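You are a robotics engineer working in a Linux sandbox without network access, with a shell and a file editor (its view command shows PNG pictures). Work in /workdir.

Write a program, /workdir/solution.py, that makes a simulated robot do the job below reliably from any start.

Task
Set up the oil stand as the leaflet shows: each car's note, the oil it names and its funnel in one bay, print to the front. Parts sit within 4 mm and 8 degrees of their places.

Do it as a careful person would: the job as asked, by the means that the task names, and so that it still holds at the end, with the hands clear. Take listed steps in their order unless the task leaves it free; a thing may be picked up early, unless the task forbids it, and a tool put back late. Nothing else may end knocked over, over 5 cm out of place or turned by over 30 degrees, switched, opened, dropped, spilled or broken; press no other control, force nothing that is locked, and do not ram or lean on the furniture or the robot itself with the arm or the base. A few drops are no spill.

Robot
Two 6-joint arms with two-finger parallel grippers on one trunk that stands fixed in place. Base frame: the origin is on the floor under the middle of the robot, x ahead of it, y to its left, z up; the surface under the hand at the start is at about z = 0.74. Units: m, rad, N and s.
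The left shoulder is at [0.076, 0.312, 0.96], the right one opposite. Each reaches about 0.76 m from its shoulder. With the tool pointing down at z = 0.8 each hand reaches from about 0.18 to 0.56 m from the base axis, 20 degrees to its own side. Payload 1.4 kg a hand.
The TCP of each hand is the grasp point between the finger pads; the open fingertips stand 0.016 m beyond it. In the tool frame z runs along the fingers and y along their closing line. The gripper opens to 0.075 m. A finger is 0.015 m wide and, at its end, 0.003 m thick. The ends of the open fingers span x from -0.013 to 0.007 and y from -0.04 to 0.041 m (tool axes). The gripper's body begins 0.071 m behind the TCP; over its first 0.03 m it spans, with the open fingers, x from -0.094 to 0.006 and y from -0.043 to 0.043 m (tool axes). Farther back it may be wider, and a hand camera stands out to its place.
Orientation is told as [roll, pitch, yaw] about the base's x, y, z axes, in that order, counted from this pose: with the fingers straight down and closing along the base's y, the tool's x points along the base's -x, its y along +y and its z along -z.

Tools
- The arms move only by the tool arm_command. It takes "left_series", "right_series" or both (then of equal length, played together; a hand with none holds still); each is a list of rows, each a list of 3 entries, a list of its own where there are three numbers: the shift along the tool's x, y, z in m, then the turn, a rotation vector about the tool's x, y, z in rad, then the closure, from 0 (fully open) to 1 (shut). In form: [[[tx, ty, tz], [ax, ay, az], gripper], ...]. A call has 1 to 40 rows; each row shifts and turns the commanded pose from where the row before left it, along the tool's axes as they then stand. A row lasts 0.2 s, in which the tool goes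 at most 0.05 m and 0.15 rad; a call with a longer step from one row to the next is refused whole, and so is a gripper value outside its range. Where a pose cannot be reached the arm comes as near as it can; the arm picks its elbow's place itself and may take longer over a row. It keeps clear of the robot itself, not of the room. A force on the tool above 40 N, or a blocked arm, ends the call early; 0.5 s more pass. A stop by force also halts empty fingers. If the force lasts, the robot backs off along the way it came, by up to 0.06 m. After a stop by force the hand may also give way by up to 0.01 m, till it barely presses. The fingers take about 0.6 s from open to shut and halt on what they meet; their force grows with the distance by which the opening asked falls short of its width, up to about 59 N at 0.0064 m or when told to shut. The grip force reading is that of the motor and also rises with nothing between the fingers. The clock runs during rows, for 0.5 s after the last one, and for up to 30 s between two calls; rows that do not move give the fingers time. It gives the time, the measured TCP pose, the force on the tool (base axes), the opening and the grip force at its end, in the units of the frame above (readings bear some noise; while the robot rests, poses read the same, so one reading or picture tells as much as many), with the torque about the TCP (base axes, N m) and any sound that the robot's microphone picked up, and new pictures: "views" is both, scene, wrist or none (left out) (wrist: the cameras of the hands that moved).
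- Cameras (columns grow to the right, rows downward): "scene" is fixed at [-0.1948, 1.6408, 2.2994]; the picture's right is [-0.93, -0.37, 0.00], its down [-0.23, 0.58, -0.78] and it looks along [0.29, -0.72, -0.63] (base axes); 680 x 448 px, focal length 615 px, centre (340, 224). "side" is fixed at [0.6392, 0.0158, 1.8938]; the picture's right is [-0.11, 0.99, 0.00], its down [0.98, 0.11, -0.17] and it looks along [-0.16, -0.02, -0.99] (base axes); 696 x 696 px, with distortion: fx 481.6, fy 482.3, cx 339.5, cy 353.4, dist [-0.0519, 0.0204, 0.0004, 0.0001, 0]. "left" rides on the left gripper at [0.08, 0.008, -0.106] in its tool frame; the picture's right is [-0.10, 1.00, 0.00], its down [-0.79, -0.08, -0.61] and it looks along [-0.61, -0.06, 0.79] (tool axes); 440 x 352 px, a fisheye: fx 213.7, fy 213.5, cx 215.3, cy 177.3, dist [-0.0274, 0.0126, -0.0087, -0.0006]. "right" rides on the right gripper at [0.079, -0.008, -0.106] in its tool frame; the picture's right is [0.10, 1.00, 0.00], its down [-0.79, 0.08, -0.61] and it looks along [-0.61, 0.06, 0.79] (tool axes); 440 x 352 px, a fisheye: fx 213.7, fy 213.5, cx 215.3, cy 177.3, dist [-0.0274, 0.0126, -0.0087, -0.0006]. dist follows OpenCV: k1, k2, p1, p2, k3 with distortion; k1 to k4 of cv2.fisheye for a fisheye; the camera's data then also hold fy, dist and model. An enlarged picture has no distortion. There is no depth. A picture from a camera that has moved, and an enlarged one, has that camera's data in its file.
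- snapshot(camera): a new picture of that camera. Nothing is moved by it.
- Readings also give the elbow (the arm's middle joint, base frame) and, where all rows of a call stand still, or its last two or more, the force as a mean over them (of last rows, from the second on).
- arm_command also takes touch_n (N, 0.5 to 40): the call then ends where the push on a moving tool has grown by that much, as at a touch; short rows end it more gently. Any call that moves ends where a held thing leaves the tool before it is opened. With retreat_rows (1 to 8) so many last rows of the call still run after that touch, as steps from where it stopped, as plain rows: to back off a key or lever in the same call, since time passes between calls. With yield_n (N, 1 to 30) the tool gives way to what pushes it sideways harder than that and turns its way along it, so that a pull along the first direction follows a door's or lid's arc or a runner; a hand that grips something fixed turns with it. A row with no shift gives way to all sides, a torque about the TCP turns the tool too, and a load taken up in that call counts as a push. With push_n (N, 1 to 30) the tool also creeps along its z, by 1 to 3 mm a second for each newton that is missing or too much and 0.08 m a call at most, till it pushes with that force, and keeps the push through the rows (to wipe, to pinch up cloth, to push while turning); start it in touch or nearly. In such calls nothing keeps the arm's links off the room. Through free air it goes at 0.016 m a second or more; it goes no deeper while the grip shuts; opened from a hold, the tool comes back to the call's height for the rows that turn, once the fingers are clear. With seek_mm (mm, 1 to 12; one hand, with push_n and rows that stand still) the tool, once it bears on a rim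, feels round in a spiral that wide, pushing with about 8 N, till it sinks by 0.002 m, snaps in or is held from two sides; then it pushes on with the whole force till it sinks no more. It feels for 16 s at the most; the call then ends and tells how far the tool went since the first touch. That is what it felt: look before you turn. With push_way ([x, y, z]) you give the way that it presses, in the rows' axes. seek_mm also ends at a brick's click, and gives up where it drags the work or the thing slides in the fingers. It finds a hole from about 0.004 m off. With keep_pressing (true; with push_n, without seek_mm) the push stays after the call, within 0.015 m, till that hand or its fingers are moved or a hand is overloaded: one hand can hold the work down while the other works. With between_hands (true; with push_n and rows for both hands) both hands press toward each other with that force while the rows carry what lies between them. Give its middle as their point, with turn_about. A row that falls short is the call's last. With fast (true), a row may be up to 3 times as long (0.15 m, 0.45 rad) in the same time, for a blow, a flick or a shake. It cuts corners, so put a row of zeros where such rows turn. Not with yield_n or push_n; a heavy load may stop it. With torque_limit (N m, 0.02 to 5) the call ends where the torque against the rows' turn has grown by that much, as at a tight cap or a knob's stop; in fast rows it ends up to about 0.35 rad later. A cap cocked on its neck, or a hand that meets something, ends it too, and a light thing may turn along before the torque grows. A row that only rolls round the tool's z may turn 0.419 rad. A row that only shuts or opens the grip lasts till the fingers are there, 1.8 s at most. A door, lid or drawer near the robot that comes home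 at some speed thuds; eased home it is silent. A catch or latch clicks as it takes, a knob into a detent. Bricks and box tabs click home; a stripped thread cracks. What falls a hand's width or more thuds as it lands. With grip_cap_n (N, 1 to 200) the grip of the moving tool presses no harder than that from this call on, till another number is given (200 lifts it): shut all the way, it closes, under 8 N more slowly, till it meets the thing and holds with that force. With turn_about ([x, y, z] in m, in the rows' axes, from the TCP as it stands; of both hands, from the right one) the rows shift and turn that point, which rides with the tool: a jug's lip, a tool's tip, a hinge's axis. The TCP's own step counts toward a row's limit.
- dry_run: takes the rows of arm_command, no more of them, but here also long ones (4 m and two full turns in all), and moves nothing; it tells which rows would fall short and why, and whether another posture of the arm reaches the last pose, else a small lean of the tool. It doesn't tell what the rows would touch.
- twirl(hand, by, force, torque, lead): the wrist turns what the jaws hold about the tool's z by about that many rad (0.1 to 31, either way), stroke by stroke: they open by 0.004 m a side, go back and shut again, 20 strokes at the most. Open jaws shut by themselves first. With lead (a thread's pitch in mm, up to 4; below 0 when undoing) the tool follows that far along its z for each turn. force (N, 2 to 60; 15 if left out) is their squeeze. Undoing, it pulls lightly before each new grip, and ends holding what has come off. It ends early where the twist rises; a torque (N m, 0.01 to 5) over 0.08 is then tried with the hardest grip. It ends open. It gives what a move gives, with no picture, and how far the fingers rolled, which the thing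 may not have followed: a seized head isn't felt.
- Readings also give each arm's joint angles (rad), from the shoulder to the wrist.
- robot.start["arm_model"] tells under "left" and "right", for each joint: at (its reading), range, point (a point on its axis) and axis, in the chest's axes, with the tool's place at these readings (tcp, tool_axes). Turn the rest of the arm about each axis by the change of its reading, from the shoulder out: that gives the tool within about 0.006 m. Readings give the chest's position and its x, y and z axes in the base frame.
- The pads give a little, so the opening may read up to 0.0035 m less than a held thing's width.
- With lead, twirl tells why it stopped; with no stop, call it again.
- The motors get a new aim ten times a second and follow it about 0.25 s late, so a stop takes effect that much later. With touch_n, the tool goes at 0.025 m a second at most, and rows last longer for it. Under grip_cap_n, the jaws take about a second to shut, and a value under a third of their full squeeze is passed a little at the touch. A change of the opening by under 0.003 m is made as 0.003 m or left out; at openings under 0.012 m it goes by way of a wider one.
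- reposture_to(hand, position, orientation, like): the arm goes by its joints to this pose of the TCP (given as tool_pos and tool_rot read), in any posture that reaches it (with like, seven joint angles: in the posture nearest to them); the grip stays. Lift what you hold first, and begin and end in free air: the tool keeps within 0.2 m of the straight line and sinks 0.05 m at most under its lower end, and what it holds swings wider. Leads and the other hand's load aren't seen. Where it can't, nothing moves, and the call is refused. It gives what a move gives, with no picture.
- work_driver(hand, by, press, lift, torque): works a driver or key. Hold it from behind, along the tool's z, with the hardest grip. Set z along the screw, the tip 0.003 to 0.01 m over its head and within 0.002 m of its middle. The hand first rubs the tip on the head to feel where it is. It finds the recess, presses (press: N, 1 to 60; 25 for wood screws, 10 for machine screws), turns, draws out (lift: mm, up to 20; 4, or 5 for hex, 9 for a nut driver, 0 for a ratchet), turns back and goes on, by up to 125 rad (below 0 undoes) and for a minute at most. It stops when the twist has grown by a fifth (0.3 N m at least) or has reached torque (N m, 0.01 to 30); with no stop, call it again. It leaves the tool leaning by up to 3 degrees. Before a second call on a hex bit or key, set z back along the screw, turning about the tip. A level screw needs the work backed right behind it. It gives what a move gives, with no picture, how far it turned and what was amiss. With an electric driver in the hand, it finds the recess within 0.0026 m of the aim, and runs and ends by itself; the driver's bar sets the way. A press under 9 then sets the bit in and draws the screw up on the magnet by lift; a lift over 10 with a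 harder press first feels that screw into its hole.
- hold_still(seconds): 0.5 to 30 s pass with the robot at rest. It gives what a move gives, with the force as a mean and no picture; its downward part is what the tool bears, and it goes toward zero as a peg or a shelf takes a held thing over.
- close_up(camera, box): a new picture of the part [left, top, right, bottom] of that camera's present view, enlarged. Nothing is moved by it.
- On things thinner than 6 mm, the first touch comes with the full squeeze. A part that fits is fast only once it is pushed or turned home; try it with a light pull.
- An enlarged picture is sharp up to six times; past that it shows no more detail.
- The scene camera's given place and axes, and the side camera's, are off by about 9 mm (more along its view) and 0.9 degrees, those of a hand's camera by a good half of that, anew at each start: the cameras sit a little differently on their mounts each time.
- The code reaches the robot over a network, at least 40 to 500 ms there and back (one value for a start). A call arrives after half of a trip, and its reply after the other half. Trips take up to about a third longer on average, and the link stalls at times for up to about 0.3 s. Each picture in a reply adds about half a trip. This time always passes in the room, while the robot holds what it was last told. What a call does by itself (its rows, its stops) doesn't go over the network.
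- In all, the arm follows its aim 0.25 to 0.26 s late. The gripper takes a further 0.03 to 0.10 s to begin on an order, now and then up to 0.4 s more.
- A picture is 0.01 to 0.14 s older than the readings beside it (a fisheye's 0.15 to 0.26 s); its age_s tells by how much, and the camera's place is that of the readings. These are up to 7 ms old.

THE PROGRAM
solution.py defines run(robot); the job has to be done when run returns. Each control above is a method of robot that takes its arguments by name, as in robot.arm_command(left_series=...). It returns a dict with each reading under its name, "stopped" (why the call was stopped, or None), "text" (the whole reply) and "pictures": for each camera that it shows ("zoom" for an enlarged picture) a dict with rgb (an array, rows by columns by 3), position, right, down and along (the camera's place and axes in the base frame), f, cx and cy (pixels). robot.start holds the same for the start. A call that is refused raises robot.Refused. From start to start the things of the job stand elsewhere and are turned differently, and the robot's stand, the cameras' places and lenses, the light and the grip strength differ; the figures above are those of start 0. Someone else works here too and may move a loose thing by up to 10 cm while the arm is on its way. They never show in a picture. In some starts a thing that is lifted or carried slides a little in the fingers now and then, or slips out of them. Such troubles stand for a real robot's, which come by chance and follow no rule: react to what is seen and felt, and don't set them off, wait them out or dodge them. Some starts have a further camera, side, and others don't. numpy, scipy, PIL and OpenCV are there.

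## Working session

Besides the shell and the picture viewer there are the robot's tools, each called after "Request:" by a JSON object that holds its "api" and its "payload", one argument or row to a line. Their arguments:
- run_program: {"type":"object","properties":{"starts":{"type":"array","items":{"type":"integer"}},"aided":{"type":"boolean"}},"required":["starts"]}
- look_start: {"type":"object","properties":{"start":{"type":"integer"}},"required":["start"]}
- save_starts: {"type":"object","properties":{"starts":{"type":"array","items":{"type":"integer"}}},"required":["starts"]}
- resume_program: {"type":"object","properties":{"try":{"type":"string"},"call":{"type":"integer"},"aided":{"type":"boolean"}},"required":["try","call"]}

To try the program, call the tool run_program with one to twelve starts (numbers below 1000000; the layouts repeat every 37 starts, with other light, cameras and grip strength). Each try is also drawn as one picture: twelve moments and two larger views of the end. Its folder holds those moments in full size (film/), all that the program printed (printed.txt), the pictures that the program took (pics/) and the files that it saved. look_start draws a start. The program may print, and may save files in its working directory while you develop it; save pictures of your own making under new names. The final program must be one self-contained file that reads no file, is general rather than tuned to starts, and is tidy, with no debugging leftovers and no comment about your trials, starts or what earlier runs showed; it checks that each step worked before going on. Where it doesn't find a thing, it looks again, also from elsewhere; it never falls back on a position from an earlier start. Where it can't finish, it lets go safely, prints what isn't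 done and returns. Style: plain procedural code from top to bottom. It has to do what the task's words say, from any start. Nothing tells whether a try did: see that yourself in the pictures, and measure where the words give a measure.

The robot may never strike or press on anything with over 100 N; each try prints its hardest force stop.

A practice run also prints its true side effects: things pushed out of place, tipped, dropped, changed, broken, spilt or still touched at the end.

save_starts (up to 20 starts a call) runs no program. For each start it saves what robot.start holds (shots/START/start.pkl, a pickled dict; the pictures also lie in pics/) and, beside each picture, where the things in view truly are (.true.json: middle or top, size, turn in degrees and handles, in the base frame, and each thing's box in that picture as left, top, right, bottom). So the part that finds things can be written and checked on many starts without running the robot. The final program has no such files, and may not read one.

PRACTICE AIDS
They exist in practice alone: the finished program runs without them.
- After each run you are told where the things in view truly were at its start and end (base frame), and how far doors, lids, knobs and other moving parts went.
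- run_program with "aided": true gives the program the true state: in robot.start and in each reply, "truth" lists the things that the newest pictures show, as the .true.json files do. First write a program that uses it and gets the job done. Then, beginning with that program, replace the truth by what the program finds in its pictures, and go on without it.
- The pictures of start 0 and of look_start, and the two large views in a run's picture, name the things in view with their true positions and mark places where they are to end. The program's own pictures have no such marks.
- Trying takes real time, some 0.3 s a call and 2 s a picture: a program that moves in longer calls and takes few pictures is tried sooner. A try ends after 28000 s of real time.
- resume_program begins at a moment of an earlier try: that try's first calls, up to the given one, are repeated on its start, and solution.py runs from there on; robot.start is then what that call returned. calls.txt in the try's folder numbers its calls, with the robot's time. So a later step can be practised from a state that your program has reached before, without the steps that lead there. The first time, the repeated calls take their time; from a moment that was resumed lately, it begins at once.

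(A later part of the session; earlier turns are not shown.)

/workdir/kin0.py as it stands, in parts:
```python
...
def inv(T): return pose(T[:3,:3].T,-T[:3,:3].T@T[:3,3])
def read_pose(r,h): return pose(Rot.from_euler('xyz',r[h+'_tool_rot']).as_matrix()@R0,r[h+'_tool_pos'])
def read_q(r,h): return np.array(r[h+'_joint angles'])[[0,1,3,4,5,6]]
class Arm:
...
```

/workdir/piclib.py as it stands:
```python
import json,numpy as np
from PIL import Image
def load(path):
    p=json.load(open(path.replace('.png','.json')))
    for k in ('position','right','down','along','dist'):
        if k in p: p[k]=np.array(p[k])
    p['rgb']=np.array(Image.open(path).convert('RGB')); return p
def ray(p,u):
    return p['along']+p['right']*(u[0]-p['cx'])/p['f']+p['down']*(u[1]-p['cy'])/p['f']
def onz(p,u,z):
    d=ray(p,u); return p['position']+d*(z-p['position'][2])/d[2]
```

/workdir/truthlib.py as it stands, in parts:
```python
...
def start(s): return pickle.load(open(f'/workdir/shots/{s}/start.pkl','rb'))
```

```bash
cd /workdir; cat > p_geom.py <<'E'
import numpy as np
import cv2
from scipy.optimize import least_squares
from scipy.spatial.transform import Rotation

# ---------------------------------------------------------------- poses

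X, Y, Z = np.eye(3)
DOWN = np.diag([-1.0, 1.0, -1.0])


def vec(*values):
    return np.array(values, float)


def unit(v):
    return v / np.maximum(np.linalg.norm(v, axis=-1, keepdims=True), 1e-12)


def pose(R=np.eye(3), p=(0.0, 0.0, 0.0)):
    R, p = np.asarray(R, float), np.asarray(p, float)
    T = np.zeros(np.broadcast_shapes(R.shape[:-2], p.shape[:-1]) + (4, 4))
    T[..., :3, :3], T[..., :3, 3], T[..., 3, 3] = R, p, 1.0
    return T


def shift(p):
    return pose(p=p)


def turn(axis, angle):
    w = np.asarray(angle, float)[..., None] * axis
    return pose(Rotation.from_rotvec(w.reshape(-1, 3)).as_matrix().reshape(w.shape + (3,)))


def inv(T):
    R = np.swapaxes(T[..., :3, :3], -1, -2)
    return pose(R, -(R @ T[..., :3, 3:])[..., 0])


def apply(T, points):
    return points @ np.swapaxes(T[..., :3, :3], -1, -2) + T[..., None, :3, 3]


def rotvec(T):
    return Rotation.from_matrix(T[..., :3, :3]).as_rotvec()


def step(d):
    """The pose of a shift d[:3] and a rotation vector d[3:]."""
    return pose(Rotation.from_rotvec(d[..., 3:]).as_matrix(), d[..., :3])


def unstep(T):
    return np.concatenate([T[..., :3, 3], rotvec(T)], -1)


# ---------------------------------------------------------------- kinematics

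SIDE = {"left": 1.0, "right": -1.0}
UPPER, FORE, FORE_BEND, WRIST = 0.264, 0.25224, 0.24017, 0.074
GRIP_POINT = vec(0.044, 0.0, 0.1663)
LOW = vec(-2.5, -1.53, 0.30, -1.535, -1.53, -2.059)
HIGH = vec(2.5, 2.05, 3.05, 1.535, 1.53, 2.059)


def arm_root(hand):
    return vec(0.06, 0.3 * SIDE[hand], 0.96)


def joint_frames(hand, q):
    """Frames at the six joints and at the TCP. Joints: swing, three pitches, side bend, roll."""
    q = np.asarray(q, float)
    swing = shift(arm_root(hand)) @ turn(Z, q[..., 0])
    shoulder = swing @ shift(0.02 * X) @ turn(Y, q[..., 1])
    elbow = shoulder @ shift(UPPER * Z) @ turn(Y, q[..., 2] - FORE_BEND)
    pitch = elbow @ shift(FORE * Z) @ turn(Y, q[..., 3] + FORE_BEND - np.pi)
    bend = pitch @ shift(-WRIST * Z) @ turn(X, q[..., 4])
    roll = bend @ turn(Z, q[..., 5])
    return [swing, shoulder, elbow, pitch, bend, roll, roll @ pose(DOWN, DOWN @ GRIP_POINT)]


def forward(hand, q):
    return joint_frames(hand, q)[-1]


def inverse(hand, T):
    """Joint angles for tool poses, and how far (rad) they stay within the joints' ranges."""
    wrist = T[..., :3, 3] - T[..., :3, :3] @ GRIP_POINT - arm_root(hand)
    swing = np.arctan2(wrist[..., 1], wrist[..., 0])
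    M = turn(Z, -swing)[..., :3, :3] @ T[..., :3, :3] @ DOWN
    pitch = np.arctan2(M[..., 0, 2], M[..., 2, 2])
    out = np.hypot(wrist[..., 0], wrist[..., 1]) - 0.02 + WRIST * np.sin(pitch)
    up = wrist[..., 2] + WRIST * np.cos(pitch)
    cosine = (out ** 2 + up ** 2 - UPPER ** 2 - FORE ** 2) / (2 * UPPER * FORE)
    fold = np.arccos(np.clip(cosine, -1, 1))
    shoulder = np.arctan2(out, up) - np.arctan2(FORE * np.sin(fold), UPPER + FORE * np.cos(fold))
    elbow = fold + FORE_BEND
    q = np.stack([swing, shoulder, elbow, pitch - shoulder - elbow + np.pi,
                  -np.arcsin(np.clip(M[..., 1, 2], -1, 1)), np.arctan2(M[..., 1, 0], M[..., 1, 1])], -1)
    return q, np.minimum(q - LOW, HIGH - q).min(-1) - np.maximum(cosine - 1, 0)


def read_pose(reply, hand):
    return pose(Rotation.from_euler("xyz", reply[hand + "_tool_rot"]).as_matrix() @ DOWN, reply[hand + "_tool_pos"])


def read_joints(reply, hand):
    q, s = np.array(reply[hand + "_joint angles"]), SIDE[hand]
    return vec(-s * q[0], q[1], q[3], q[4], s * (q[5] - np.pi / 2), s * q[6])

E
python -c "
from p_geom import *; import pickle
np.set_printoptions(precision=4,suppress=True,linewidth=150)
L=pickle.load(open('runs/004_start2/log.pkl','rb'))
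for l in L:
    r=l[2]
    if l[0]!='move': continue
    h=l[1][0]; T=read_pose(r,h); q=read_joints(r,h)
    print(h,unstep(inv(forward(h,q))@T)*1e3, (inverse(h,T)[0]-q)*1e3)
"

```

```text
left [-0.0555  0.1987  0.1865 -0.3015 -1.0782  0.0243] [ 0.7342 -0.6223  1.139  -1.6374 -0.1453 -0.7743]
right [-0.3614  0.0326 -0.362  -0.597  -1.2906 -0.9999] [-0.1836  0.3175 -2.0837  0.3588  0.2037  1.1836]
right [-0.5059 -0.1661  0.066   0.8651 -0.8693  1.0016] [-0.5069  2.5701 -4.7488  1.8957 -1.1929 -0.4959]
right [-0.062  -0.3409  0.1998  1.3907 -0.0186  1.0058] [-0.3317 -0.2333  1.2538 -0.3041 -1.1929 -0.6711]
right [ 0.525   0.3993 -0.3411  0.346  -0.7135  0.0006] [ 1.4972 -2.4811  3.138  -1.0891 -0.6673 -1.4997]
right [ 0.1218 -0.2373 -0.0449  0.8646  0.1307  1.005 ] [-0.1341 -1.0051  1.7283 -0.1571 -0.6669 -0.8683]
right [ 0.1218 -0.2373 -0.0449  0.8646  0.1307  1.005 ] [-0.1341 -1.0051  1.7283 -0.1571 -0.6669 -0.8683]
right [-0.3508 -0.3217  0.2414 -0.6133 -0.029   3.0057] [-1.3505 -0.7068  2.3144 -1.948   0.5074 -1.657 ]
right [-0.2521  0.2006 -0.3476 -1.144  -0.8813  0.0007] [-0.101   0.7684 -3.012   0.8913  0.5053  0.0935]
right [-0.0783  0.0671  0.0713 -0.0883  0.8114  1.0108] [-0.2177  2.0593 -3.444   2.0276  0.5044 -0.7898]
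right [ 0.0688  0.2249  0.5265 -0.6154 -0.0325  0.0057] [ 0.3014 -1.2239  4.4155 -3.5461  0.5049 -0.3089]
right [ 0.0643  0.2169 -0.2471 -0.6113 -0.0237  0.0058] [ 0.275   0.2359 -1.4456  0.8659  0.5068 -0.2825]
right [-0.0575  0.1825 -0.2772 -1.1272 -0.8576 -0.9992] [ 0.1583 -0.7813  0.1837 -0.7244  0.5106  0.8342]
right [-0.1553  0.1726 -0.4663 -0.5893  0.0244  1.0059] [-0.1222  1.7597 -5.1267  3.0837  0.5171 -0.8851]
```

```bash
cd /workdir; cat > ex_base.py <<'E'
import pickle,time,os
np.set_printoptions(precision=4,suppress=True,linewidth=160)
LOG=[]
S={}
HANDPTS=np.array([[0,0.04,0.016],[0,-0.04,0.016],[0.1,0,-0.09],[-0.094,0.07,-0.06],[-0.094,-0.07,-0.06],[0.01,0.07,-0.06],[0.01,-0.07,-0.06]])
def tool(p,yaw=0,tilt=0,az=0):
    a=np.radians(az)
    return shift(p)@turn(vec(np.sin(a),-np.cos(a),0),np.radians(tilt))@turn(Z,np.radians(yaw))@pose(DOWN)
def setup(robot):
    S['robot']=robot; S['last']=robot.start
    for h in ('left','right'):
        S[h+'cmd']=read_pose(robot.start,h); S[h+'g']=0.
    LOG.append(('start',None,dict(robot.start)))
def rows(h,path,g):
    out=[];T=S[h+'cmd']
    for N in path:
        d=unstep(inv(T)@N); out.append([d[:3].tolist(),d[3:].tolist(),g]); T=N
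    return out
def send(h,path,g=None,tag='',quiet=False,**kw):
    if g is not None: S[h+'g']=g
    for i in range(0,len(path),40):
        part=path[i:i+40]
        r=S['robot'].arm_command(**{h+'_series':rows(h,part,S[h+'g'])},**kw)
        S[h+'cmd']=part[-1]; S['last']=r
    M=read_pose(r,h); C=S[h+'cmd']
    if not quiet or r['stopped']: print(tag,h,'t',r['clock'],'dp',((M[:3,3]-C[:3,3])*1e3).round(1),'dq',np.degrees(read_joints(r,h)-inverse(h,C)[0]).round(2),'F',r[h+'_contact_force'],'w',r[h+'_gripper_width'],r['stopped'])
    LOG.append(('move',(h,C,tag),r)); return r
def jpath(h,G):
    q0=inverse(h,S[h+'cmd'])[0]; q1,m=inverse(h,G)
    assert m>0,(q1,m)
    n=2
    while True:
        path=list(forward(h,q0+(q1-q0)*np.arange(1,n+1)[:,None]/n))
        rr=rows(h,path,0)
        if max(np.linalg.norm(x[0]) for x in rr)<0.035 and max(np.linalg.norm(x[1]) for x in rr)<0.13: return path
        n+=1
def goj(h,G,g=None,**kw):
    path=jpath(h,G)
    return send(h,path+[path[-1]]*2,g,**kw)
def gol(h,G,g=None,step=0.02,**kw):
    T=S[h+'cmd']; w=rotvec(G@inv(T)); d=G[:3,3]-T[:3,3]
    n=int(max(np.linalg.norm(d)/step,np.linalg.norm(w)/0.1))+1
    path=[pose(turn(w,(i+1)/n)[:3,:3]@T[:3,:3],T[:3,3]+d*(i+1)/n) for i in range(n)]
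    return send(h,path+[path[-1]]*2,g,**kw)
def snap(c,tag=''):
    r=S['robot'].snapshot(camera=c); LOG.append(('snap',(c,tag),r)); return r['pictures'][c]
def zoom(c,box,tag=''):
    r=S['robot'].close_up(camera=c,box=[int(b) for b in box]); LOG.append(('zoom',(c,tag),r)); return r['pictures']['zoom']
def pix(p,X):
    v=np.array([p['right'],p['down'],p['along']])@(np.array(X)-p['position'])
    if p.get('model')=='fisheye':
        r=np.hypot(*v[:2]); th=np.arctan2(r,v[2]); return np.array([p['cx'],p['cy']])+p['f']*th*v[:2]/r
    return np.array([p['cx'],p['cy']])+p['f']*v[:2]/v[2]
def zoomat(c,X,half,tag=''):
    p=S['robot'].start['pictures'][c]; u=pix(p,X); hp=half*p['f']/np.linalg.norm(np.array(X)-p['position'])
    H,W=p['rgb'].shape[:2]
    return zoom(c,[max(0,u[0]-hp),max(0,u[1]-hp),min(W,u[0]+hp),min(H,u[1]+hp)],tag)
def done(): pickle.dump(LOG,open('log.pkl','wb'))
E
cat > ex3.py <<'E'
def run(robot):
    setup(robot)
    T={t['name']:t for t in robot.start['truth']}
    n=np.array(T['orange oil note']['centre']); C=vec(n[0]+0.02,n[1]-0.215,0.75)
    rng=np.random.default_rng(1)
    park={h:tool([0.2,0.42*SIDE[h],1.02]) for h in SIDE}
    for h in SIDE: goj(h,park[h],quiet=True)
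    for h in ('right','left'):
        k=0
        while k<26:
            q=np.c_[-SIDE[h]*rng.uniform(0,1.3,3000),rng.uniform(-0.6,1.3,3000),rng.uniform(0.4,2.4,3000),rng.uniform(-0.3,1.5,3000),rng.uniform(-1,1,3000),rng.uniform(-1.9,1.9,3000)]
            F=forward(h,q); cam=apply(F,vec([0.08,0,-0.106]))[:,0]; d=F[:,:3,:3]@unit(vec(-0.25,0,1))
            t=(0.75-cam[:,2])/d[:,2]; hit=cam+d*t[:,None]
            P=apply(F,HANDPTS)
            ok=(t>0.15)&(t<0.42)&(np.linalg.norm(hit-C,axis=1)<0.06)&(P[...,2].min(1)>0.91)&(P[...,0].max(1)<C[0]+0.15)&(np.abs(P[...,1]).max(1)<0.3)&(P[...,0].min(1)>0.18)
            for G in F[ok][:1]:
                if inverse(h,G)[1]<0.05: continue
                P=apply(np.array(jpath(h,G)),HANDPTS)
                if P[...,2].min()<0.905 or P[...,0].max()>C[0]+0.16: continue
                goj(h,G,views='wrist',quiet=True,tag='cal'); k+=1
                if k%5==0: zoom(h,[120,30,320,190],'calzoom')
                if k==3:
                    for g in (0.5,1.0,0.0):
                        send(h,[G]*6,g,views='wrist',quiet=True,tag='fing'); zoom(h,[120,130,320,290],'fingzoom')
        goj(h,tool([0.3,0.2*SIDE[h],1.03]),quiet=True)
        goj(h,park[h],quiet=True)
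    done()
E
cat p_geom.py ex_base.py ex3.py > solution.py
```

```text
(no output)
```

Request:
{"api": "run_program", "payload": {
  "starts": [2,6,27],
  "aided": true
}}

```text
start 2: the program ran to its end; ended at 219 s after 80 calls; force stops 0; side effects: none; picture: runs/007_start2/film.png
truly, at the start (base frame, m): drip tray middle [0.35, 0.108, 0.749], turned -80.0 degrees; funnel rail middle [0.263, -0.059, 0.746], turned -92.0 degrees; orange oil note middle [0.46, 0.215, 0.768], turned -90.0 degrees; small grey oil bottle middle [0.613, -0.103, 0.813], turned 12.0 degrees; small orange funnel middle [0.495, -0.232, 0.76], turned 33.0 degrees; blue oil note middle [0.418, 0.215, 0.768], turned -90.0 degrees; small blue oil bottle middle [0.609, 0.01, 0.813], turned -99.0 degrees; small blue funnel middle [0.58, -0.232, 0.76], turned 33.0 degrees; green oil note middle [0.502, 0.215, 0.768], turned -90.0 degrees; small green oil bottle middle [0.706, -0.282, 0.813], turned -22.0 degrees; small green funnel middle [0.4, -0.232, 0.76], turned 147.0 degrees; measuring glass middle [0.27, -0.446, 0.782], turned -90.0 degrees; measuring glass middle [0.335, -0.446, 0.782], turned -90.0 degrees; measuring glass middle [0.27, -0.378, 0.782], turned -90.0 degrees; measuring glass middle [0.335, -0.378, 0.782], turned -90.0 degrees; yellow timer middle [0.333, -0.565, 0.766], turned -90.0 degrees
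truly, at the end (base frame, m): drip tray middle [0.35, 0.108, 0.749], turned -80.0 degrees; funnel rail middle [0.263, -0.059, 0.746], turned -92.0 degrees; orange oil note middle [0.46, 0.215, 0.768], turned -90.0 degrees; small grey oil bottle middle [0.613, -0.103, 0.813], turned 12.0 degrees; small orange funnel middle [0.495, -0.232, 0.76], turned 33.0 degrees; blue oil note middle [0.418, 0.215, 0.768], turned -90.0 degrees; small blue oil bottle middle [0.609, 0.01, 0.813], turned -99.0 degrees; small blue funnel middle [0.58, -0.232, 0.76], turned 33.0 degrees; green oil note middle [0.502, 0.215, 0.768], turned -90.0 degrees; small green oil bottle middle [0.706, -0.282, 0.813], turned -22.0 degrees; small green funnel middle [0.4, -0.232, 0.76], turned 147.0 degrees; measuring glass middle [0.27, -0.446, 0.782], turned -90.0 degrees; measuring glass middle [0.27, -0.378, 0.782], turned -90.0 degrees; measuring glass middle [0.335, -0.446, 0.782], turned -90.0 degrees; measuring glass middle [0.335, -0.378, 0.782], turned -90.0 degrees; yellow timer middle [0.333, -0.565, 0.766], turned -90.0 degrees
truly, parts that move: spray bottle trigger turns from 0 (shut) to 20 (open) degrees: -0 at the start, -0 to -0 on the way, -0 at the end

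start 6: the program ran to its end; ended at 247 s after 80 calls; force stops 0; side effects: none; picture: runs/007_start6/film.png
truly, at the start (base frame, m): drip tray middle [0.41, 0.113, 0.749], turned -89.0 degrees; funnel rail middle [0.32, 0.067, 0.746], turned -87.0 degrees; orange oil note middle [0.51, 0.265, 0.768], turned -90.0 degrees; small grey oil bottle middle [0.668, 0.08, 0.813], turned -47.0 degrees; small orange funnel middle [0.545, -0.182, 0.76], turned 33.0 degrees; blue oil note middle [0.468, 0.265, 0.768], turned -90.0 degrees; small blue oil bottle middle [0.658, 0.255, 0.813], turned 36.0 degrees; small blue funnel middle [0.63, -0.182, 0.76], turned 33.0 degrees; green oil note middle [0.552, 0.265, 0.768], turned -90.0 degrees; small green oil bottle middle [0.74, -0.279, 0.813], turned -49.0 degrees; small green funnel middle [0.45, -0.182, 0.76], turned 147.0 degrees; measuring glass middle [0.32, -0.396, 0.782], turned -90.0 degrees; measuring glass middle [0.385, -0.396, 0.782], turned -90.0 degrees; measuring glass middle [0.32, -0.328, 0.782], turned -90.0 degrees; measuring glass middle [0.385, -0.328, 0.782], turned -90.0 degrees; yellow timer middle [0.383, -0.515, 0.766], turned -90.0 degrees
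truly, at the end (base frame, m): drip tray middle [0.41, 0.113, 0.749], turned -89.0 degrees; funnel rail middle [0.32, 0.067, 0.746], turned -87.0 degrees; orange oil note middle [0.51, 0.265, 0.768], turned -90.0 degrees; small grey oil bottle middle [0.668, 0.08, 0.813], turned -47.0 degrees; small orange funnel middle [0.545, -0.182, 0.76], turned 33.0 degrees; blue oil note middle [0.468, 0.265, 0.768], turned -90.0 degrees; small blue oil bottle middle [0.658, 0.255, 0.813], turned 36.0 degrees; small blue funnel middle [0.63, -0.182, 0.76], turned 33.0 degrees; green oil note middle [0.552, 0.265, 0.768], turned -90.0 degrees; small green oil bottle middle [0.74, -0.279, 0.813], turned -49.0 degrees; small green funnel middle [0.45, -0.182, 0.76], turned 147.0 degrees; measuring glass middle [0.32, -0.396, 0.782], turned -90.0 degrees; measuring glass middle [0.32, -0.328, 0.782], turned -90.0 degrees; measuring glass middle [0.385, -0.396, 0.782], turned -90.0 degrees; measuring glass middle [0.385, -0.328, 0.782], turned -90.0 degrees; yellow timer middle [0.383, -0.515, 0.766], turned -90.0 degrees

start 27: the program ran to its end; ended at 245 s after 80 calls; force stops 0; side effects: none; picture: runs/007_start27/film.png
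truly, at the start (base frame, m): drip tray middle [0.292, 0.084, 0.749], turned -92.0 degrees; funnel rail middle [0.198, 0.121, 0.746], turned -90.0 degrees; orange oil note middle [0.41, 0.315, 0.768], turned -90.0 degrees; small grey oil bottle middle [0.55, 0.228, 0.813], turned -74.0 degrees; small orange funnel middle [0.445, -0.132, 0.76], turned 33.0 degrees; blue oil note middle [0.368, 0.315, 0.768], turned -90.0 degrees; small blue oil bottle middle [0.523, 0.368, 0.813], turned 76.0 degrees; small blue funnel middle [0.53, -0.132, 0.76], turned 33.0 degrees; green oil note middle [0.452, 0.315, 0.768], turned -90.0 degrees; small green oil bottle middle [0.547, 0.136, 0.813], turned -71.0 degrees; small green funnel middle [0.35, -0.132, 0.76], turned 147.0 degrees; measuring glass middle [0.285, -0.278, 0.782], turned -90.0 degrees; measuring glass middle [0.22, -0.278, 0.782], turned -90.0 degrees; orange flow cup middle [0.359, -0.278, 0.771], turned -90.0 degrees; red flow cup middle [0.427, -0.278, 0.771], turned -90.0 degrees; measuring glass middle [0.285, -0.346, 0.782], turned -90.0 degrees
truly, at the end (base frame, m): drip tray middle [0.292, 0.084, 0.749], turned -92.0 degrees; funnel rail middle [0.198, 0.121, 0.746], turned -90.0 degrees; orange oil note middle [0.41, 0.315, 0.768], turned -90.0 degrees; small grey oil bottle middle [0.55, 0.228, 0.813], turned -74.0 degrees; small orange funnel middle [0.445, -0.132, 0.76], turned 33.0 degrees; blue oil note middle [0.368, 0.315, 0.768], turned -90.0 degrees; small blue oil bottle middle [0.523, 0.368, 0.813], turned 76.0 degrees; small blue funnel middle [0.53, -0.132, 0.76], turned 33.0 degrees; green oil note middle [0.452, 0.315, 0.768], turned -90.0 degrees; small green oil bottle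 middle [0.547, 0.136, 0.813], turned -71.0 degrees; small green funnel middle [0.35, -0.132, 0.76], turned 147.0 degrees; dial thermometer middle [0.287, -0.559, 0.791], turned -90.0 degrees; measuring glass middle [0.22, -0.346, 0.782], turned -90.0 degrees; yellow timer middle [0.283, -0.465, 0.766], turned -90.0 degrees; measuring glass middle [0.285, -0.346, 0.782], turned -90.0 degrees; measuring glass middle [0.22, -0.278, 0.782], turned -90.0 degrees
truly, parts that move: spray bottle trigger turns from 0 (shut) to 20 (open) degrees: -0 at the start, -0 to -0 on the way, -0 at the end
```

```bash
ls /workdir/runs/
```

```text
003_start0
004_start2
005_start17
005_start22
005_start36
005_start8
007_start2
007_start27
007_start6
```

```bash
cd /workdir; python -c "
import pickle
from PIL import Image
L=pickle.load(open('runs/007_start6/log.pkl','rb'))
ims=[]
for l in L:
    if l[1] and l[1][-1] in('fing','fingzoom') : ims.append(list(l[2]['pictures'].values())[0]['rgb']); p=list(l[2]['pictures'].values())[0]; print(p['f'],p['cx'],p['cy'],l[2].get(l[1][0]+'_gripper_width'))
import numpy as np
o=Image.new('RGB',(660*3,660+528))
g=lambda a:Image.fromarray((255*(a/255.)**0.55).astype('u1'))
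for i in range(3):
    o.paste(g(ims[2*i]).resize((660,528),Image.LANCZOS),(660*i,0)); o.paste(g(ims[2*i+1]).resize((660,660),Image.LANCZOS),(660*i,528))
o.save('v/a.png')
"
```

```text
213.7 215.3 177.3 0.038
382.6 207.3 142.1 None
213.7 215.3 177.3 0.0
382.6 207.3 142.1 None
213.7 215.3 177.3 0.0749
382.6 207.3 142.1 None
213.7 215.3 177.3 0.038
382.6 207.3 142.1 None
213.7 215.3 177.3 0.0
382.6 207.3 142.1 None
213.7 215.3 177.3 0.0749
382.6 207.3 142.1 None
```

View /workdir/v/a.png

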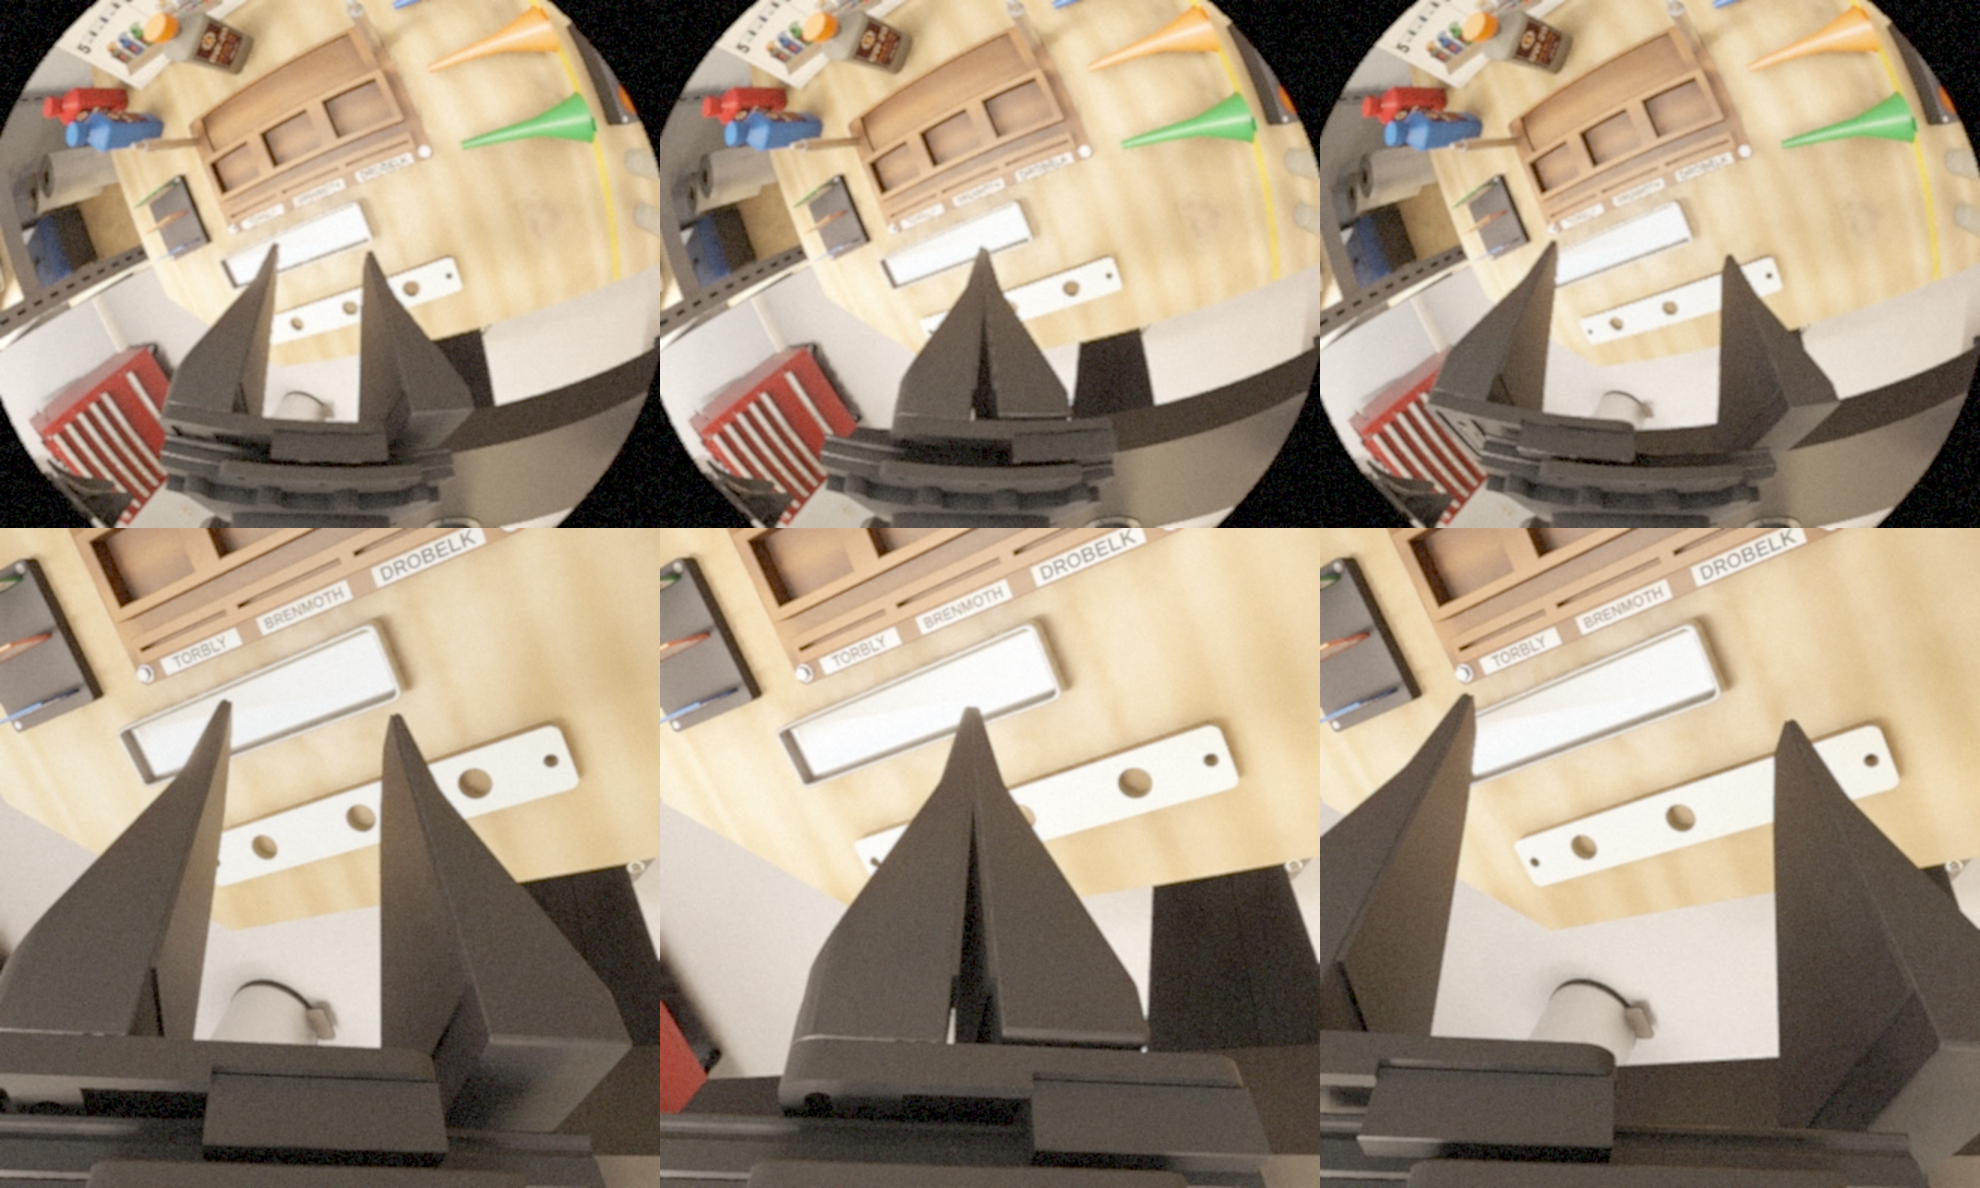

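```bash
cd /workdir; cat > ex4.py <<'E'
def run(robot):
    setup(robot)
    h='right'
    goj(h,tool([0.35,-0.3,1.05],tilt=20),quiet=True)
    for yaw in (0,90):
        G=tool([0.62,-0.1,1.15],tilt=90,az=20,yaw=20+yaw)
        goj(h,G,g=0)
        c=apply(G,vec([-0.02,0,-0.07]))[0]
        zoomat('side',c,0.13)
        zoomat('side',G[:3,3],0.06)
        zoomat('side',apply(G,vec([-0.02,0,-0.3]))[0],0.3)
        if yaw==0:
            send(h,[G]*6,1.0); zoomat('side',c,0.13)
    done()
E
cat p_geom.py ex_base.py ex4.py > solution.py
```

```text
(no output)
```

Request:
{"api": "run_program", "payload": {
  "starts": [0]
}}

```text
start 0: the program ran to its end; ended at 16 s after 11 calls; force stops 0; side effects: none; picture: runs/008_start0/film.png
truly, at the start (base frame, m): drip tray middle [0.344, 0.156, 0.749], turned -104.0 degrees; funnel rail middle [0.326, -0.125, 0.746], turned -81.0 degrees; orange oil note middle [0.51, 0.215, 0.768], turned -90.0 degrees; small grey oil bottle middle [0.671, -0.028, 0.813], turned 142.0 degrees; small orange funnel middle [0.545, -0.232, 0.76], turned 33.0 degrees; blue oil note middle [0.468, 0.215, 0.768], turned -90.0 degrees; small blue oil bottle middle [0.608, 0.225, 0.813], turned 108.0 degrees; small blue funnel middle [0.63, -0.232, 0.76], turned 33.0 degrees; green oil note middle [0.552, 0.215, 0.768], turned -90.0 degrees; small green oil bottle middle [0.815, -0.304, 0.813], turned -165.0 degrees; small green funnel middle [0.45, -0.232, 0.76], turned 147.0 degrees; measuring glass middle [0.32, -0.446, 0.782], turned -90.0 degrees; measuring glass middle [0.32, -0.378, 0.782], turned -90.0 degrees; measuring glass middle [0.385, -0.446, 0.782], turned -90.0 degrees; measuring glass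 middle [0.385, -0.378, 0.782], turned -90.0 degrees; yellow timer middle [0.383, -0.565, 0.766], turned -90.0 degrees
truly, at the end (base frame, m): drip tray middle [0.344, 0.156, 0.749], turned -104.0 degrees; funnel rail middle [0.326, -0.125, 0.746], turned -81.0 degrees; orange oil note middle [0.51, 0.215, 0.768], turned -90.0 degrees; small grey oil bottle middle [0.671, -0.028, 0.813], turned 142.0 degrees; small orange funnel middle [0.545, -0.232, 0.76], turned 33.0 degrees; blue oil note middle [0.468, 0.215, 0.768], turned -90.0 degrees; small blue oil bottle middle [0.608, 0.225, 0.813], turned 108.0 degrees; small blue funnel middle [0.63, -0.232, 0.76], turned 33.0 degrees; green oil note middle [0.552, 0.215, 0.768], turned -90.0 degrees; small green oil bottle middle [0.815, -0.304, 0.813], turned -165.0 degrees; small green funnel middle [0.45, -0.232, 0.76], turned 147.0 degrees; spray bottle middle [0.609, 0.57, 1.083], turned -70.0 degrees; oil stand leaflet middle [0.839, -0.037, 0.873], turned -91.0 degrees; spray bottle trigger middle [0.596, 0.604, 1.173], turned to -0.0 degrees (shut 0.0, open 20.0)
truly, parts that move: spray bottle trigger turns from 0 (shut) to 20 (open) degrees: -0 at the start, -0 to -0 on the way, -0 at the end
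 right t 6.1 dp [-0.8 -2.8  0.8] dq [-0.21 -0.37 -0.11  0.89  0.14  0.11] F [-0.4, -0.7, -0.8] w 0.0751 None
 right t 10.0 dp [-0.5 -1.7  4. ] dq [-0.1  -0.37 -0.11  0.14  0.02  0.11] F [0.5, 0.2, 0.7] w 0.0 None
 right t 14.2 dp [ 0.2 -1.2  4.3] dq [-0.18 -0.22 -0.33  0.22  0.16 -0.22] F [-0.5, -0.3, 0.1] w 0.0751 None
```

```bash
cd /workdir; cat > handview.py <<'E'
from p_geom import *
import pickle,glob
from PIL import Image
L=pickle.load(open(sorted(glob.glob('runs/*_start0'))[-1]+'/log.pkl','rb'))
ims=[]
k=0
for l in L:
    if l[0]=='move': T=read_pose(l[2],'right')
    if l[0]=='zoom':
        p=l[2]['pictures']['zoom']; k+=1
        if k in (2,3,6,7): continue
        a=np.arange(-0.13,0.13,0.0004); zs=np.arange(0.04,-0.24,-0.0004)
        A,Zs=np.meshgrid(a,zs)
        side=abs(T[2,1])>0.7
        P=np.stack([A,0*A,Zs],-1) if side else np.stack([0*A-0.02,A,Zs],-1)
        v=(apply(T,P)-p['position'])@np.array([p['right'],p['down'],p['along']]).T
        m=(p['f']*v[...,:2]/v[...,2:]+[p['cx'],p['cy']]).astype('f4')
        im=cv2.remap((255*(p['rgb']/255.)**0.6).astype('u1'),m[...,0],m[...,1],cv2.INTER_CUBIC)
        for i in range(0,len(zs),50): cv2.line(im,(0,i),(len(a),i),(0,0,255)); cv2.putText(im,'%d'%round(zs[i]*1000),(2,i-2),0,0.4,(0,0,255))
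        for i in range(25,len(a),50): cv2.line(im,(i,0),(i,len(zs)),(0,0,255)); cv2.putText(im,'%d'%round(a[i]*1000),(i+2,12),0,0.4,(0,0,255))
        ims.append(im)
Image.fromarray(np.hstack(ims)).save('v/a.png')
E
python handview.py
```

```text
(no output)
```

View /workdir/v/a.png

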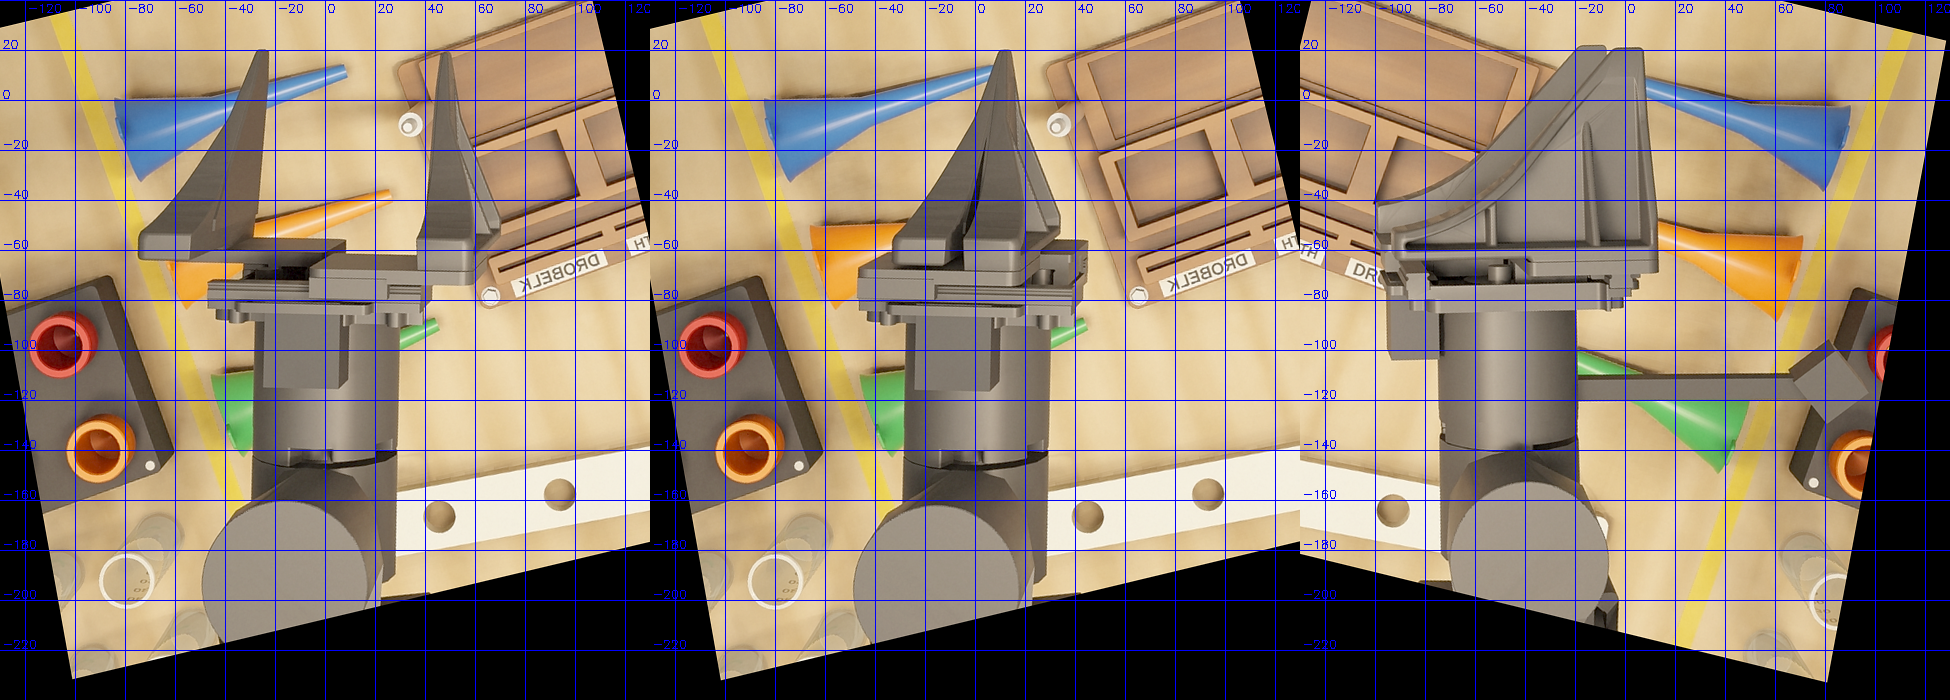

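```bash
cd /workdir; cat > fitstand.py <<'E'
from p_geom import *
import pickle,glob
from PIL import Image
from piclib import load
np.set_printoptions(precision=2,suppress=True,linewidth=160)
P0=dict(px0=-82,px1=82,py=130,pz=8, sx0=-69,sx1=-51,sy=116,sz=16, slx=-60.5,slw=1.75,sll=35, pitch=78,
  bx0=-40,bx1=18,by=116,bz=22, kx=-11,kw=22.2,kl=30.2, fx0=19,fx1=80,fy=116,fz=13, tx=49.5,tw=25.7,tl=103.5,
  lx0=-81,lx1=-70,ll=31, ox=49.5,oy=123,oz=102,orad=7,nz=119,nrad=4,ntop=2.7, wx=-74.5,wy=123,wr=6,wz=9)
def rect(x0,x1,y0,y1,z,sign,name,cut=3):
    out=[]
    for a,b,o in (((x0,y0),(x0,y1),(-1,0)),((x1,y0),(x1,y1),(1,0)),((x0,y0),(x1,y0),(0,-1)),((x0,y1),(x1,y1),(0,1))):
        a=np.array(a,float);b=np.array(b,float);L=np.linalg.norm(b-a);d=(b-a)/L
        n={'plate':30,'slot':8}.get(name,14) if o[0] else {'plate':20,'slot':1,'label':3,'sblock':4}.get(name,8)
        for t in (np.arange(n)+.5)/n: out.append((np.r_[a+d*(min(cut,L/3)+t*(L-2*min(cut,L/3))),z],np.r_[d,0],np.r_[o,0]*sign,name))
    return out
def circ(x,y,z,r,name,n=16):
    return [(vec(x+r*np.cos(t),y+r*np.sin(t),z),vec(-np.sin(t),np.cos(t),0),vec(np.cos(t),np.sin(t),0),name) for t in np.arange(n)*2*np.pi/n]
def model(p):
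    g=type('g',(),p)
    E=rect(g.px0,g.px1,-g.py,g.py,g.pz,1,'plate',8)+rect(g.sx0,g.sx1,-g.sy,g.sy,g.sz,1,'sblock')+rect(g.bx0,g.bx1,-g.by,g.by,g.bz,1,'bblock')+rect(g.fx0,g.fx1,-g.fy,g.fy,g.fz,1,'frame')+rect(g.tx-g.tw,g.tx+g.tw,-g.tl,g.tl,g.fz,1,'recess')
    E+=rect(g.px0,g.px1,-g.py,g.py,0,1,'plate',8)
    for k in (-1,0,1):
        y=k*g.pitch
        E+=rect(g.slx-g.slw,g.slx+g.slw,y-g.sll,y+g.sll,g.sz,1,'slot')+rect(g.kx-g.kw,g.kx+g.kw,y-g.kl,y+g.kl,g.bz,1,'pocket')+rect(g.lx0,g.lx1,y-g.ll,y+g.ll,g.pz,1,'label')
        E+=rect(g.kx-g.kw,g.kx+g.kw,y-g.kl,y+g.kl,g.pz,1,'floor') if 0 else []
    for s in (-1,1):
        E+=circ(g.ox,s*g.oy,g.oz,g.orad,'post')+circ(g.ox,s*g.oy,g.nz,g.ntop,'pin',8)+circ(g.wx,s*g.wy,g.wz,g.wr,'washer')
    return np.array([e[0] for e in E])/1e3,np.array([e[1] for e in E]),np.array([e[2] for e in E]),np.array([e[3] for e in E])
def boxes(p):
    g=type('g',(),p)
    B=[[g.px0,-g.py,0,g.px1,g.py,g.pz],[g.sx0,-g.sy,0,g.sx1,g.sy,g.sz],[g.bx0,-g.by,0,g.bx1,g.by,g.bz],[g.fx0,-g.fy,0,g.fx1,g.fy,g.fz]]
    for s in (-1,1): B+=[[g.ox-7,s*g.oy-7,0,g.ox+7,s*g.oy+7,g.oz],[g.ox-4,s*g.oy-4,0,g.ox+4,s*g.oy+4,g.nz]]
    return np.array(B)/1e3
def visible(P,eye,B):
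    d=eye-P; o=P+unit(d)*0.0015
    a=(B[None,:,:3]-o[:,None])/d[:,None]; b=(B[None,:,3:]-o[:,None])/d[:,None]
    t0=np.minimum(a,b).max(-1); t1=np.maximum(a,b).min(-1)
    return ~((t1>t0)&(t1>0)).any(1)
def proj(p,C,P):
    v=apply(inv(C),P); return p['f']*v[:,:2]/v[:,2:]+[p['cx']-.5,p['cy']-.5]
def campose(p):
    U,_,V=np.linalg.svd(np.c_[p['right'],p['down'],p['along']]); return pose(U@V,p['position'])
def search(img,u,n,L):
    t=np.arange(-L-1,L+1.01,0.5); tg=np.c_[-n[:,1],n[:,0]]
    pr=0
    for s in (-1.5,0,1.5):
        m=(u[:,None]+t[None,:,None]*n[:,None]+s*tg[:,None]).astype('f4')
        pr=pr+cv2.remap(img,m[...,0],m[...,1],cv2.INTER_LINEAR,borderMode=cv2.BORDER_REPLICATE)/3
    g=np.linalg.norm(pr[:,2:]-pr[:,:-2],axis=-1); t=t[1:-1]
    sc=g*np.exp(-0.5*(t/(L*0.7))**2); sc[:,1:-1]*=(g[:,1:-1]>=g[:,2:])&(g[:,1:-1]>=g[:,:-2]); sc[:,[0,-1]]=0
    k=np.clip(sc.argmax(1),1,len(t)-2); i=np.arange(len(u)); a,b,c=g[i,k-1],g[i,k],g[i,k+1]
    return t[k]+0.25*(a-c)/np.minimum(a-2*b+c,-1e-6),b*(sc.max(1)>0)
if __name__=='__main__':
  views=[]
  for f,n in (('003_start0/pics/004',(0.51,0.215)),('005_start17/pics/002',(0.41,0.265)),('005_start17/pics/009',(0.41,0.265)),('005_start8/pics/001',(0.41,0.215)),('005_start8/pics/007',(0.41,0.215)),('005_start22/pics/004',(0.41,0.265)),('005_start36/pics/004',(0.41,0.215))):
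    p=load('runs/'+f+'_zoom.png'); C=shift(-vec(n[0]+0.02,n[1]-0.215,0.74))@campose(p)
    img=cv2.GaussianBlur(p['rgb'].astype('f4'),(0,0),0.7)
    P,D,O,nm=model(P0); v=visible(P,C[:3,3],boxes(P0))
    u=proj(p,C,P[v]); tg=unit(proj(p,C,P[v]+D[v]*1e-3)-u); nn=np.c_[-tg[:,1],tg[:,0]]
    gi=cv2.GaussianBlur(img.mean(2),(0,0),1.5); gx=cv2.Sobel(gi,-1,1,0)/8; gy=cv2.Sobel(gi,-1,0,1)/8
    best=(0,)
    for dx in range(-80,81,2):
      for dy in range(-80,81,2):
        w=np.round(u+[dx,dy]).astype(int); ok=(w>=0).all(1)&(w[:,0]<gi.shape[1])&(w[:,1]<gi.shape[0]); w=w[ok]
        s=np.minimum(np.abs(gx[w[:,1],w[:,0]]*nn[ok,0]+gy[w[:,1],w[:,0]]*nn[ok,1]),5).sum()
        if s>best[0]: best=(s,dx,dy)
    print(f,best)
    r=least_squares(lambda w:(proj(p,C@step(np.r_[0,0,0,w]),P[v])-u-best[1:]).ravel(),np.zeros(3))
    views.append(dict(p=p,C0=C,C=C@step(np.r_[0,0,0,r.x]),img=img))
  keys=[k for k in P0 if k not in ('px0','pitch')]
  par=dict(P0)
  for it,L in enumerate((6,5,4,4,3,3,2,2,2)):
    P,D,O,nm=model(par); obs=[]
    for V in views:
        p,C=V['p'],V['C']; u=proj(p,C,P); H,W=V['img'].shape[:2]
        v=visible(P,C[:3,3],boxes(par))&(u>3).all(1)&(u[:,0]<W-3)&(u[:,1]<H-3)
        tg=unit(proj(p,C,P+D*1e-3)-u); nn=np.c_[-tg[:,1],tg[:,0]]
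        d,g=search(V['img'],u,nn,L); v&=g>5
        obs.append((v,(u+nn*d[:,None])[v],nn[v],np.minimum(g[v]/25,1)))
    def res(x):
        q=dict(par); q.update({k:par[k]+x[i] for i,k in enumerate(keys)}); P=model(q)[0]; out=[x[:len(keys)]*(30 if it<1 else 0.3)]
        for j,(V,(v,uu,nn,w)) in enumerate(zip(views,obs)):
            out.append(w*((proj(V['p'],V['C']@step(x[len(keys)+6*j:][:6]/1e3),P[v])-uu)*nn).sum(1))
        return np.concatenate(out)
    r=least_squares(res,np.zeros(len(keys)+6*len(views)),loss='soft_l1',f_scale=0.3,max_nfev=8)
    par.update({k:par[k]+r.x[i] for i,k in enumerate(keys)})
    for j,V in enumerate(views): V['C']=V['C']@step(r.x[len(keys)+6*j:][:6]/1e3)
    print(it,np.median(np.abs(r.fun)))
  print({k:round(float(v),2) for k,v in par.items()})
  ims=[]
  for V in views:
    print(unstep(inv(V['C0'])@V['C'])*1e3)
    P=model(par)[0]; im=cv2.resize(V['p']['rgb'],None,fx=1.5,fy=1.5,interpolation=cv2.INTER_CUBIC)
    for u in proj(V['p'],V['C'],P[visible(P,V['C'][:3,3],boxes(par))]): cv2.circle(im,tuple(np.round(((u+.5)*1.5-.5)*16).astype(int)),16,(0,255,0),-1,cv2.LINE_AA,4)
    ims.append(im)
  o=Image.new('RGB',(2088,1044));o.paste(Image.fromarray(ims[1]),(0,0));o.paste(Image.fromarray(ims[2]),(1044,0));o.save('v/a.png')
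  pickle.dump((par,[V['C'] for V in views]),open('v/standfit.pkl','wb'))
E
time python fitstand.py
```

```text
003_start0/pics/004 (np.float64(2725.6935814445424), 18, 6)
005_start17/pics/002 (np.float64(2777.720481326117), 46, -4)
005_start17/pics/009 (np.float64(2561.4817796992047), 46, 26)
005_start8/pics/001 (np.float64(2582.0927939486774), 4, 0)
005_start8/pics/007 (np.float64(2435.2761219870763), -26, 0)
005_start22/pics/004 (np.float64(2110.580846749662), -30, -4)
005_start36/pics/004 (np.float64(2376.454225820811), -22, 2)
0 0.8332426871937244
1 0.20644961325160102
2 0.1525831890928625
3 0.14160490036004367
4 0.132893078796665
5 0.1326591634621559
6 0.12725991095859074
7 0.12523844450454574
8 0.12612036696086365
{'px0': -82.0, 'px1': 82.46, 'py': 131.94, 'pz': 0.09, 'sx0': -69.28, 'sx1': -51.6, 'sy': 116.73, 'sz': 10.55, 'slx': -60.38, 'slw': 1.75, 'sll': 34.91, 'pitch': 78.0, 'bx0': -39.15, 'bx1': 18.39, 'by': 116.69, 'bz': 17.35, 'kx': -10.37, 'kw': 22.45, 'kl': 30.49, 'fx0': 17.61, 'fx1': 80.45, 'fy': 116.63, 'fz': 5.66, 'tx': 49.58, 'tw': 26.17, 'tl': 104.3, 'lx0': -81.99, 'lx1': -70.78, 'll': 31.09, 'ox': 49.72, 'oy': 122.96, 'oz': 98.15, 'orad': 7.03, 'nz': 115.19, 'nrad': 4.0, 'ntop': 2.48, 'wx': -75.38, 'wy': 124.01, 'wr': 6.05, 'wz': 1.09}
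[-8.22 -5.08  2.78 -3.72  0.11 -0.41]
[ -4.63   3.93   3.7   -0.15 -15.23   6.83]
[ -6.73   2.47  20.49  15.63 -25.36   4.43]
[-3.79 -0.41 13.67 -2.27  2.3   5.98]
[  0.71  -2.49  14.33  -3.01  16.95 -15.83]
[  4.03  10.48  20.6    4.87  10.13 -10.63]
[ 1.17  2.96  8.1   0.98  8.41 -7.71]
real	1m39.015s
user	1m42.436s
sys	0m0.283s
```

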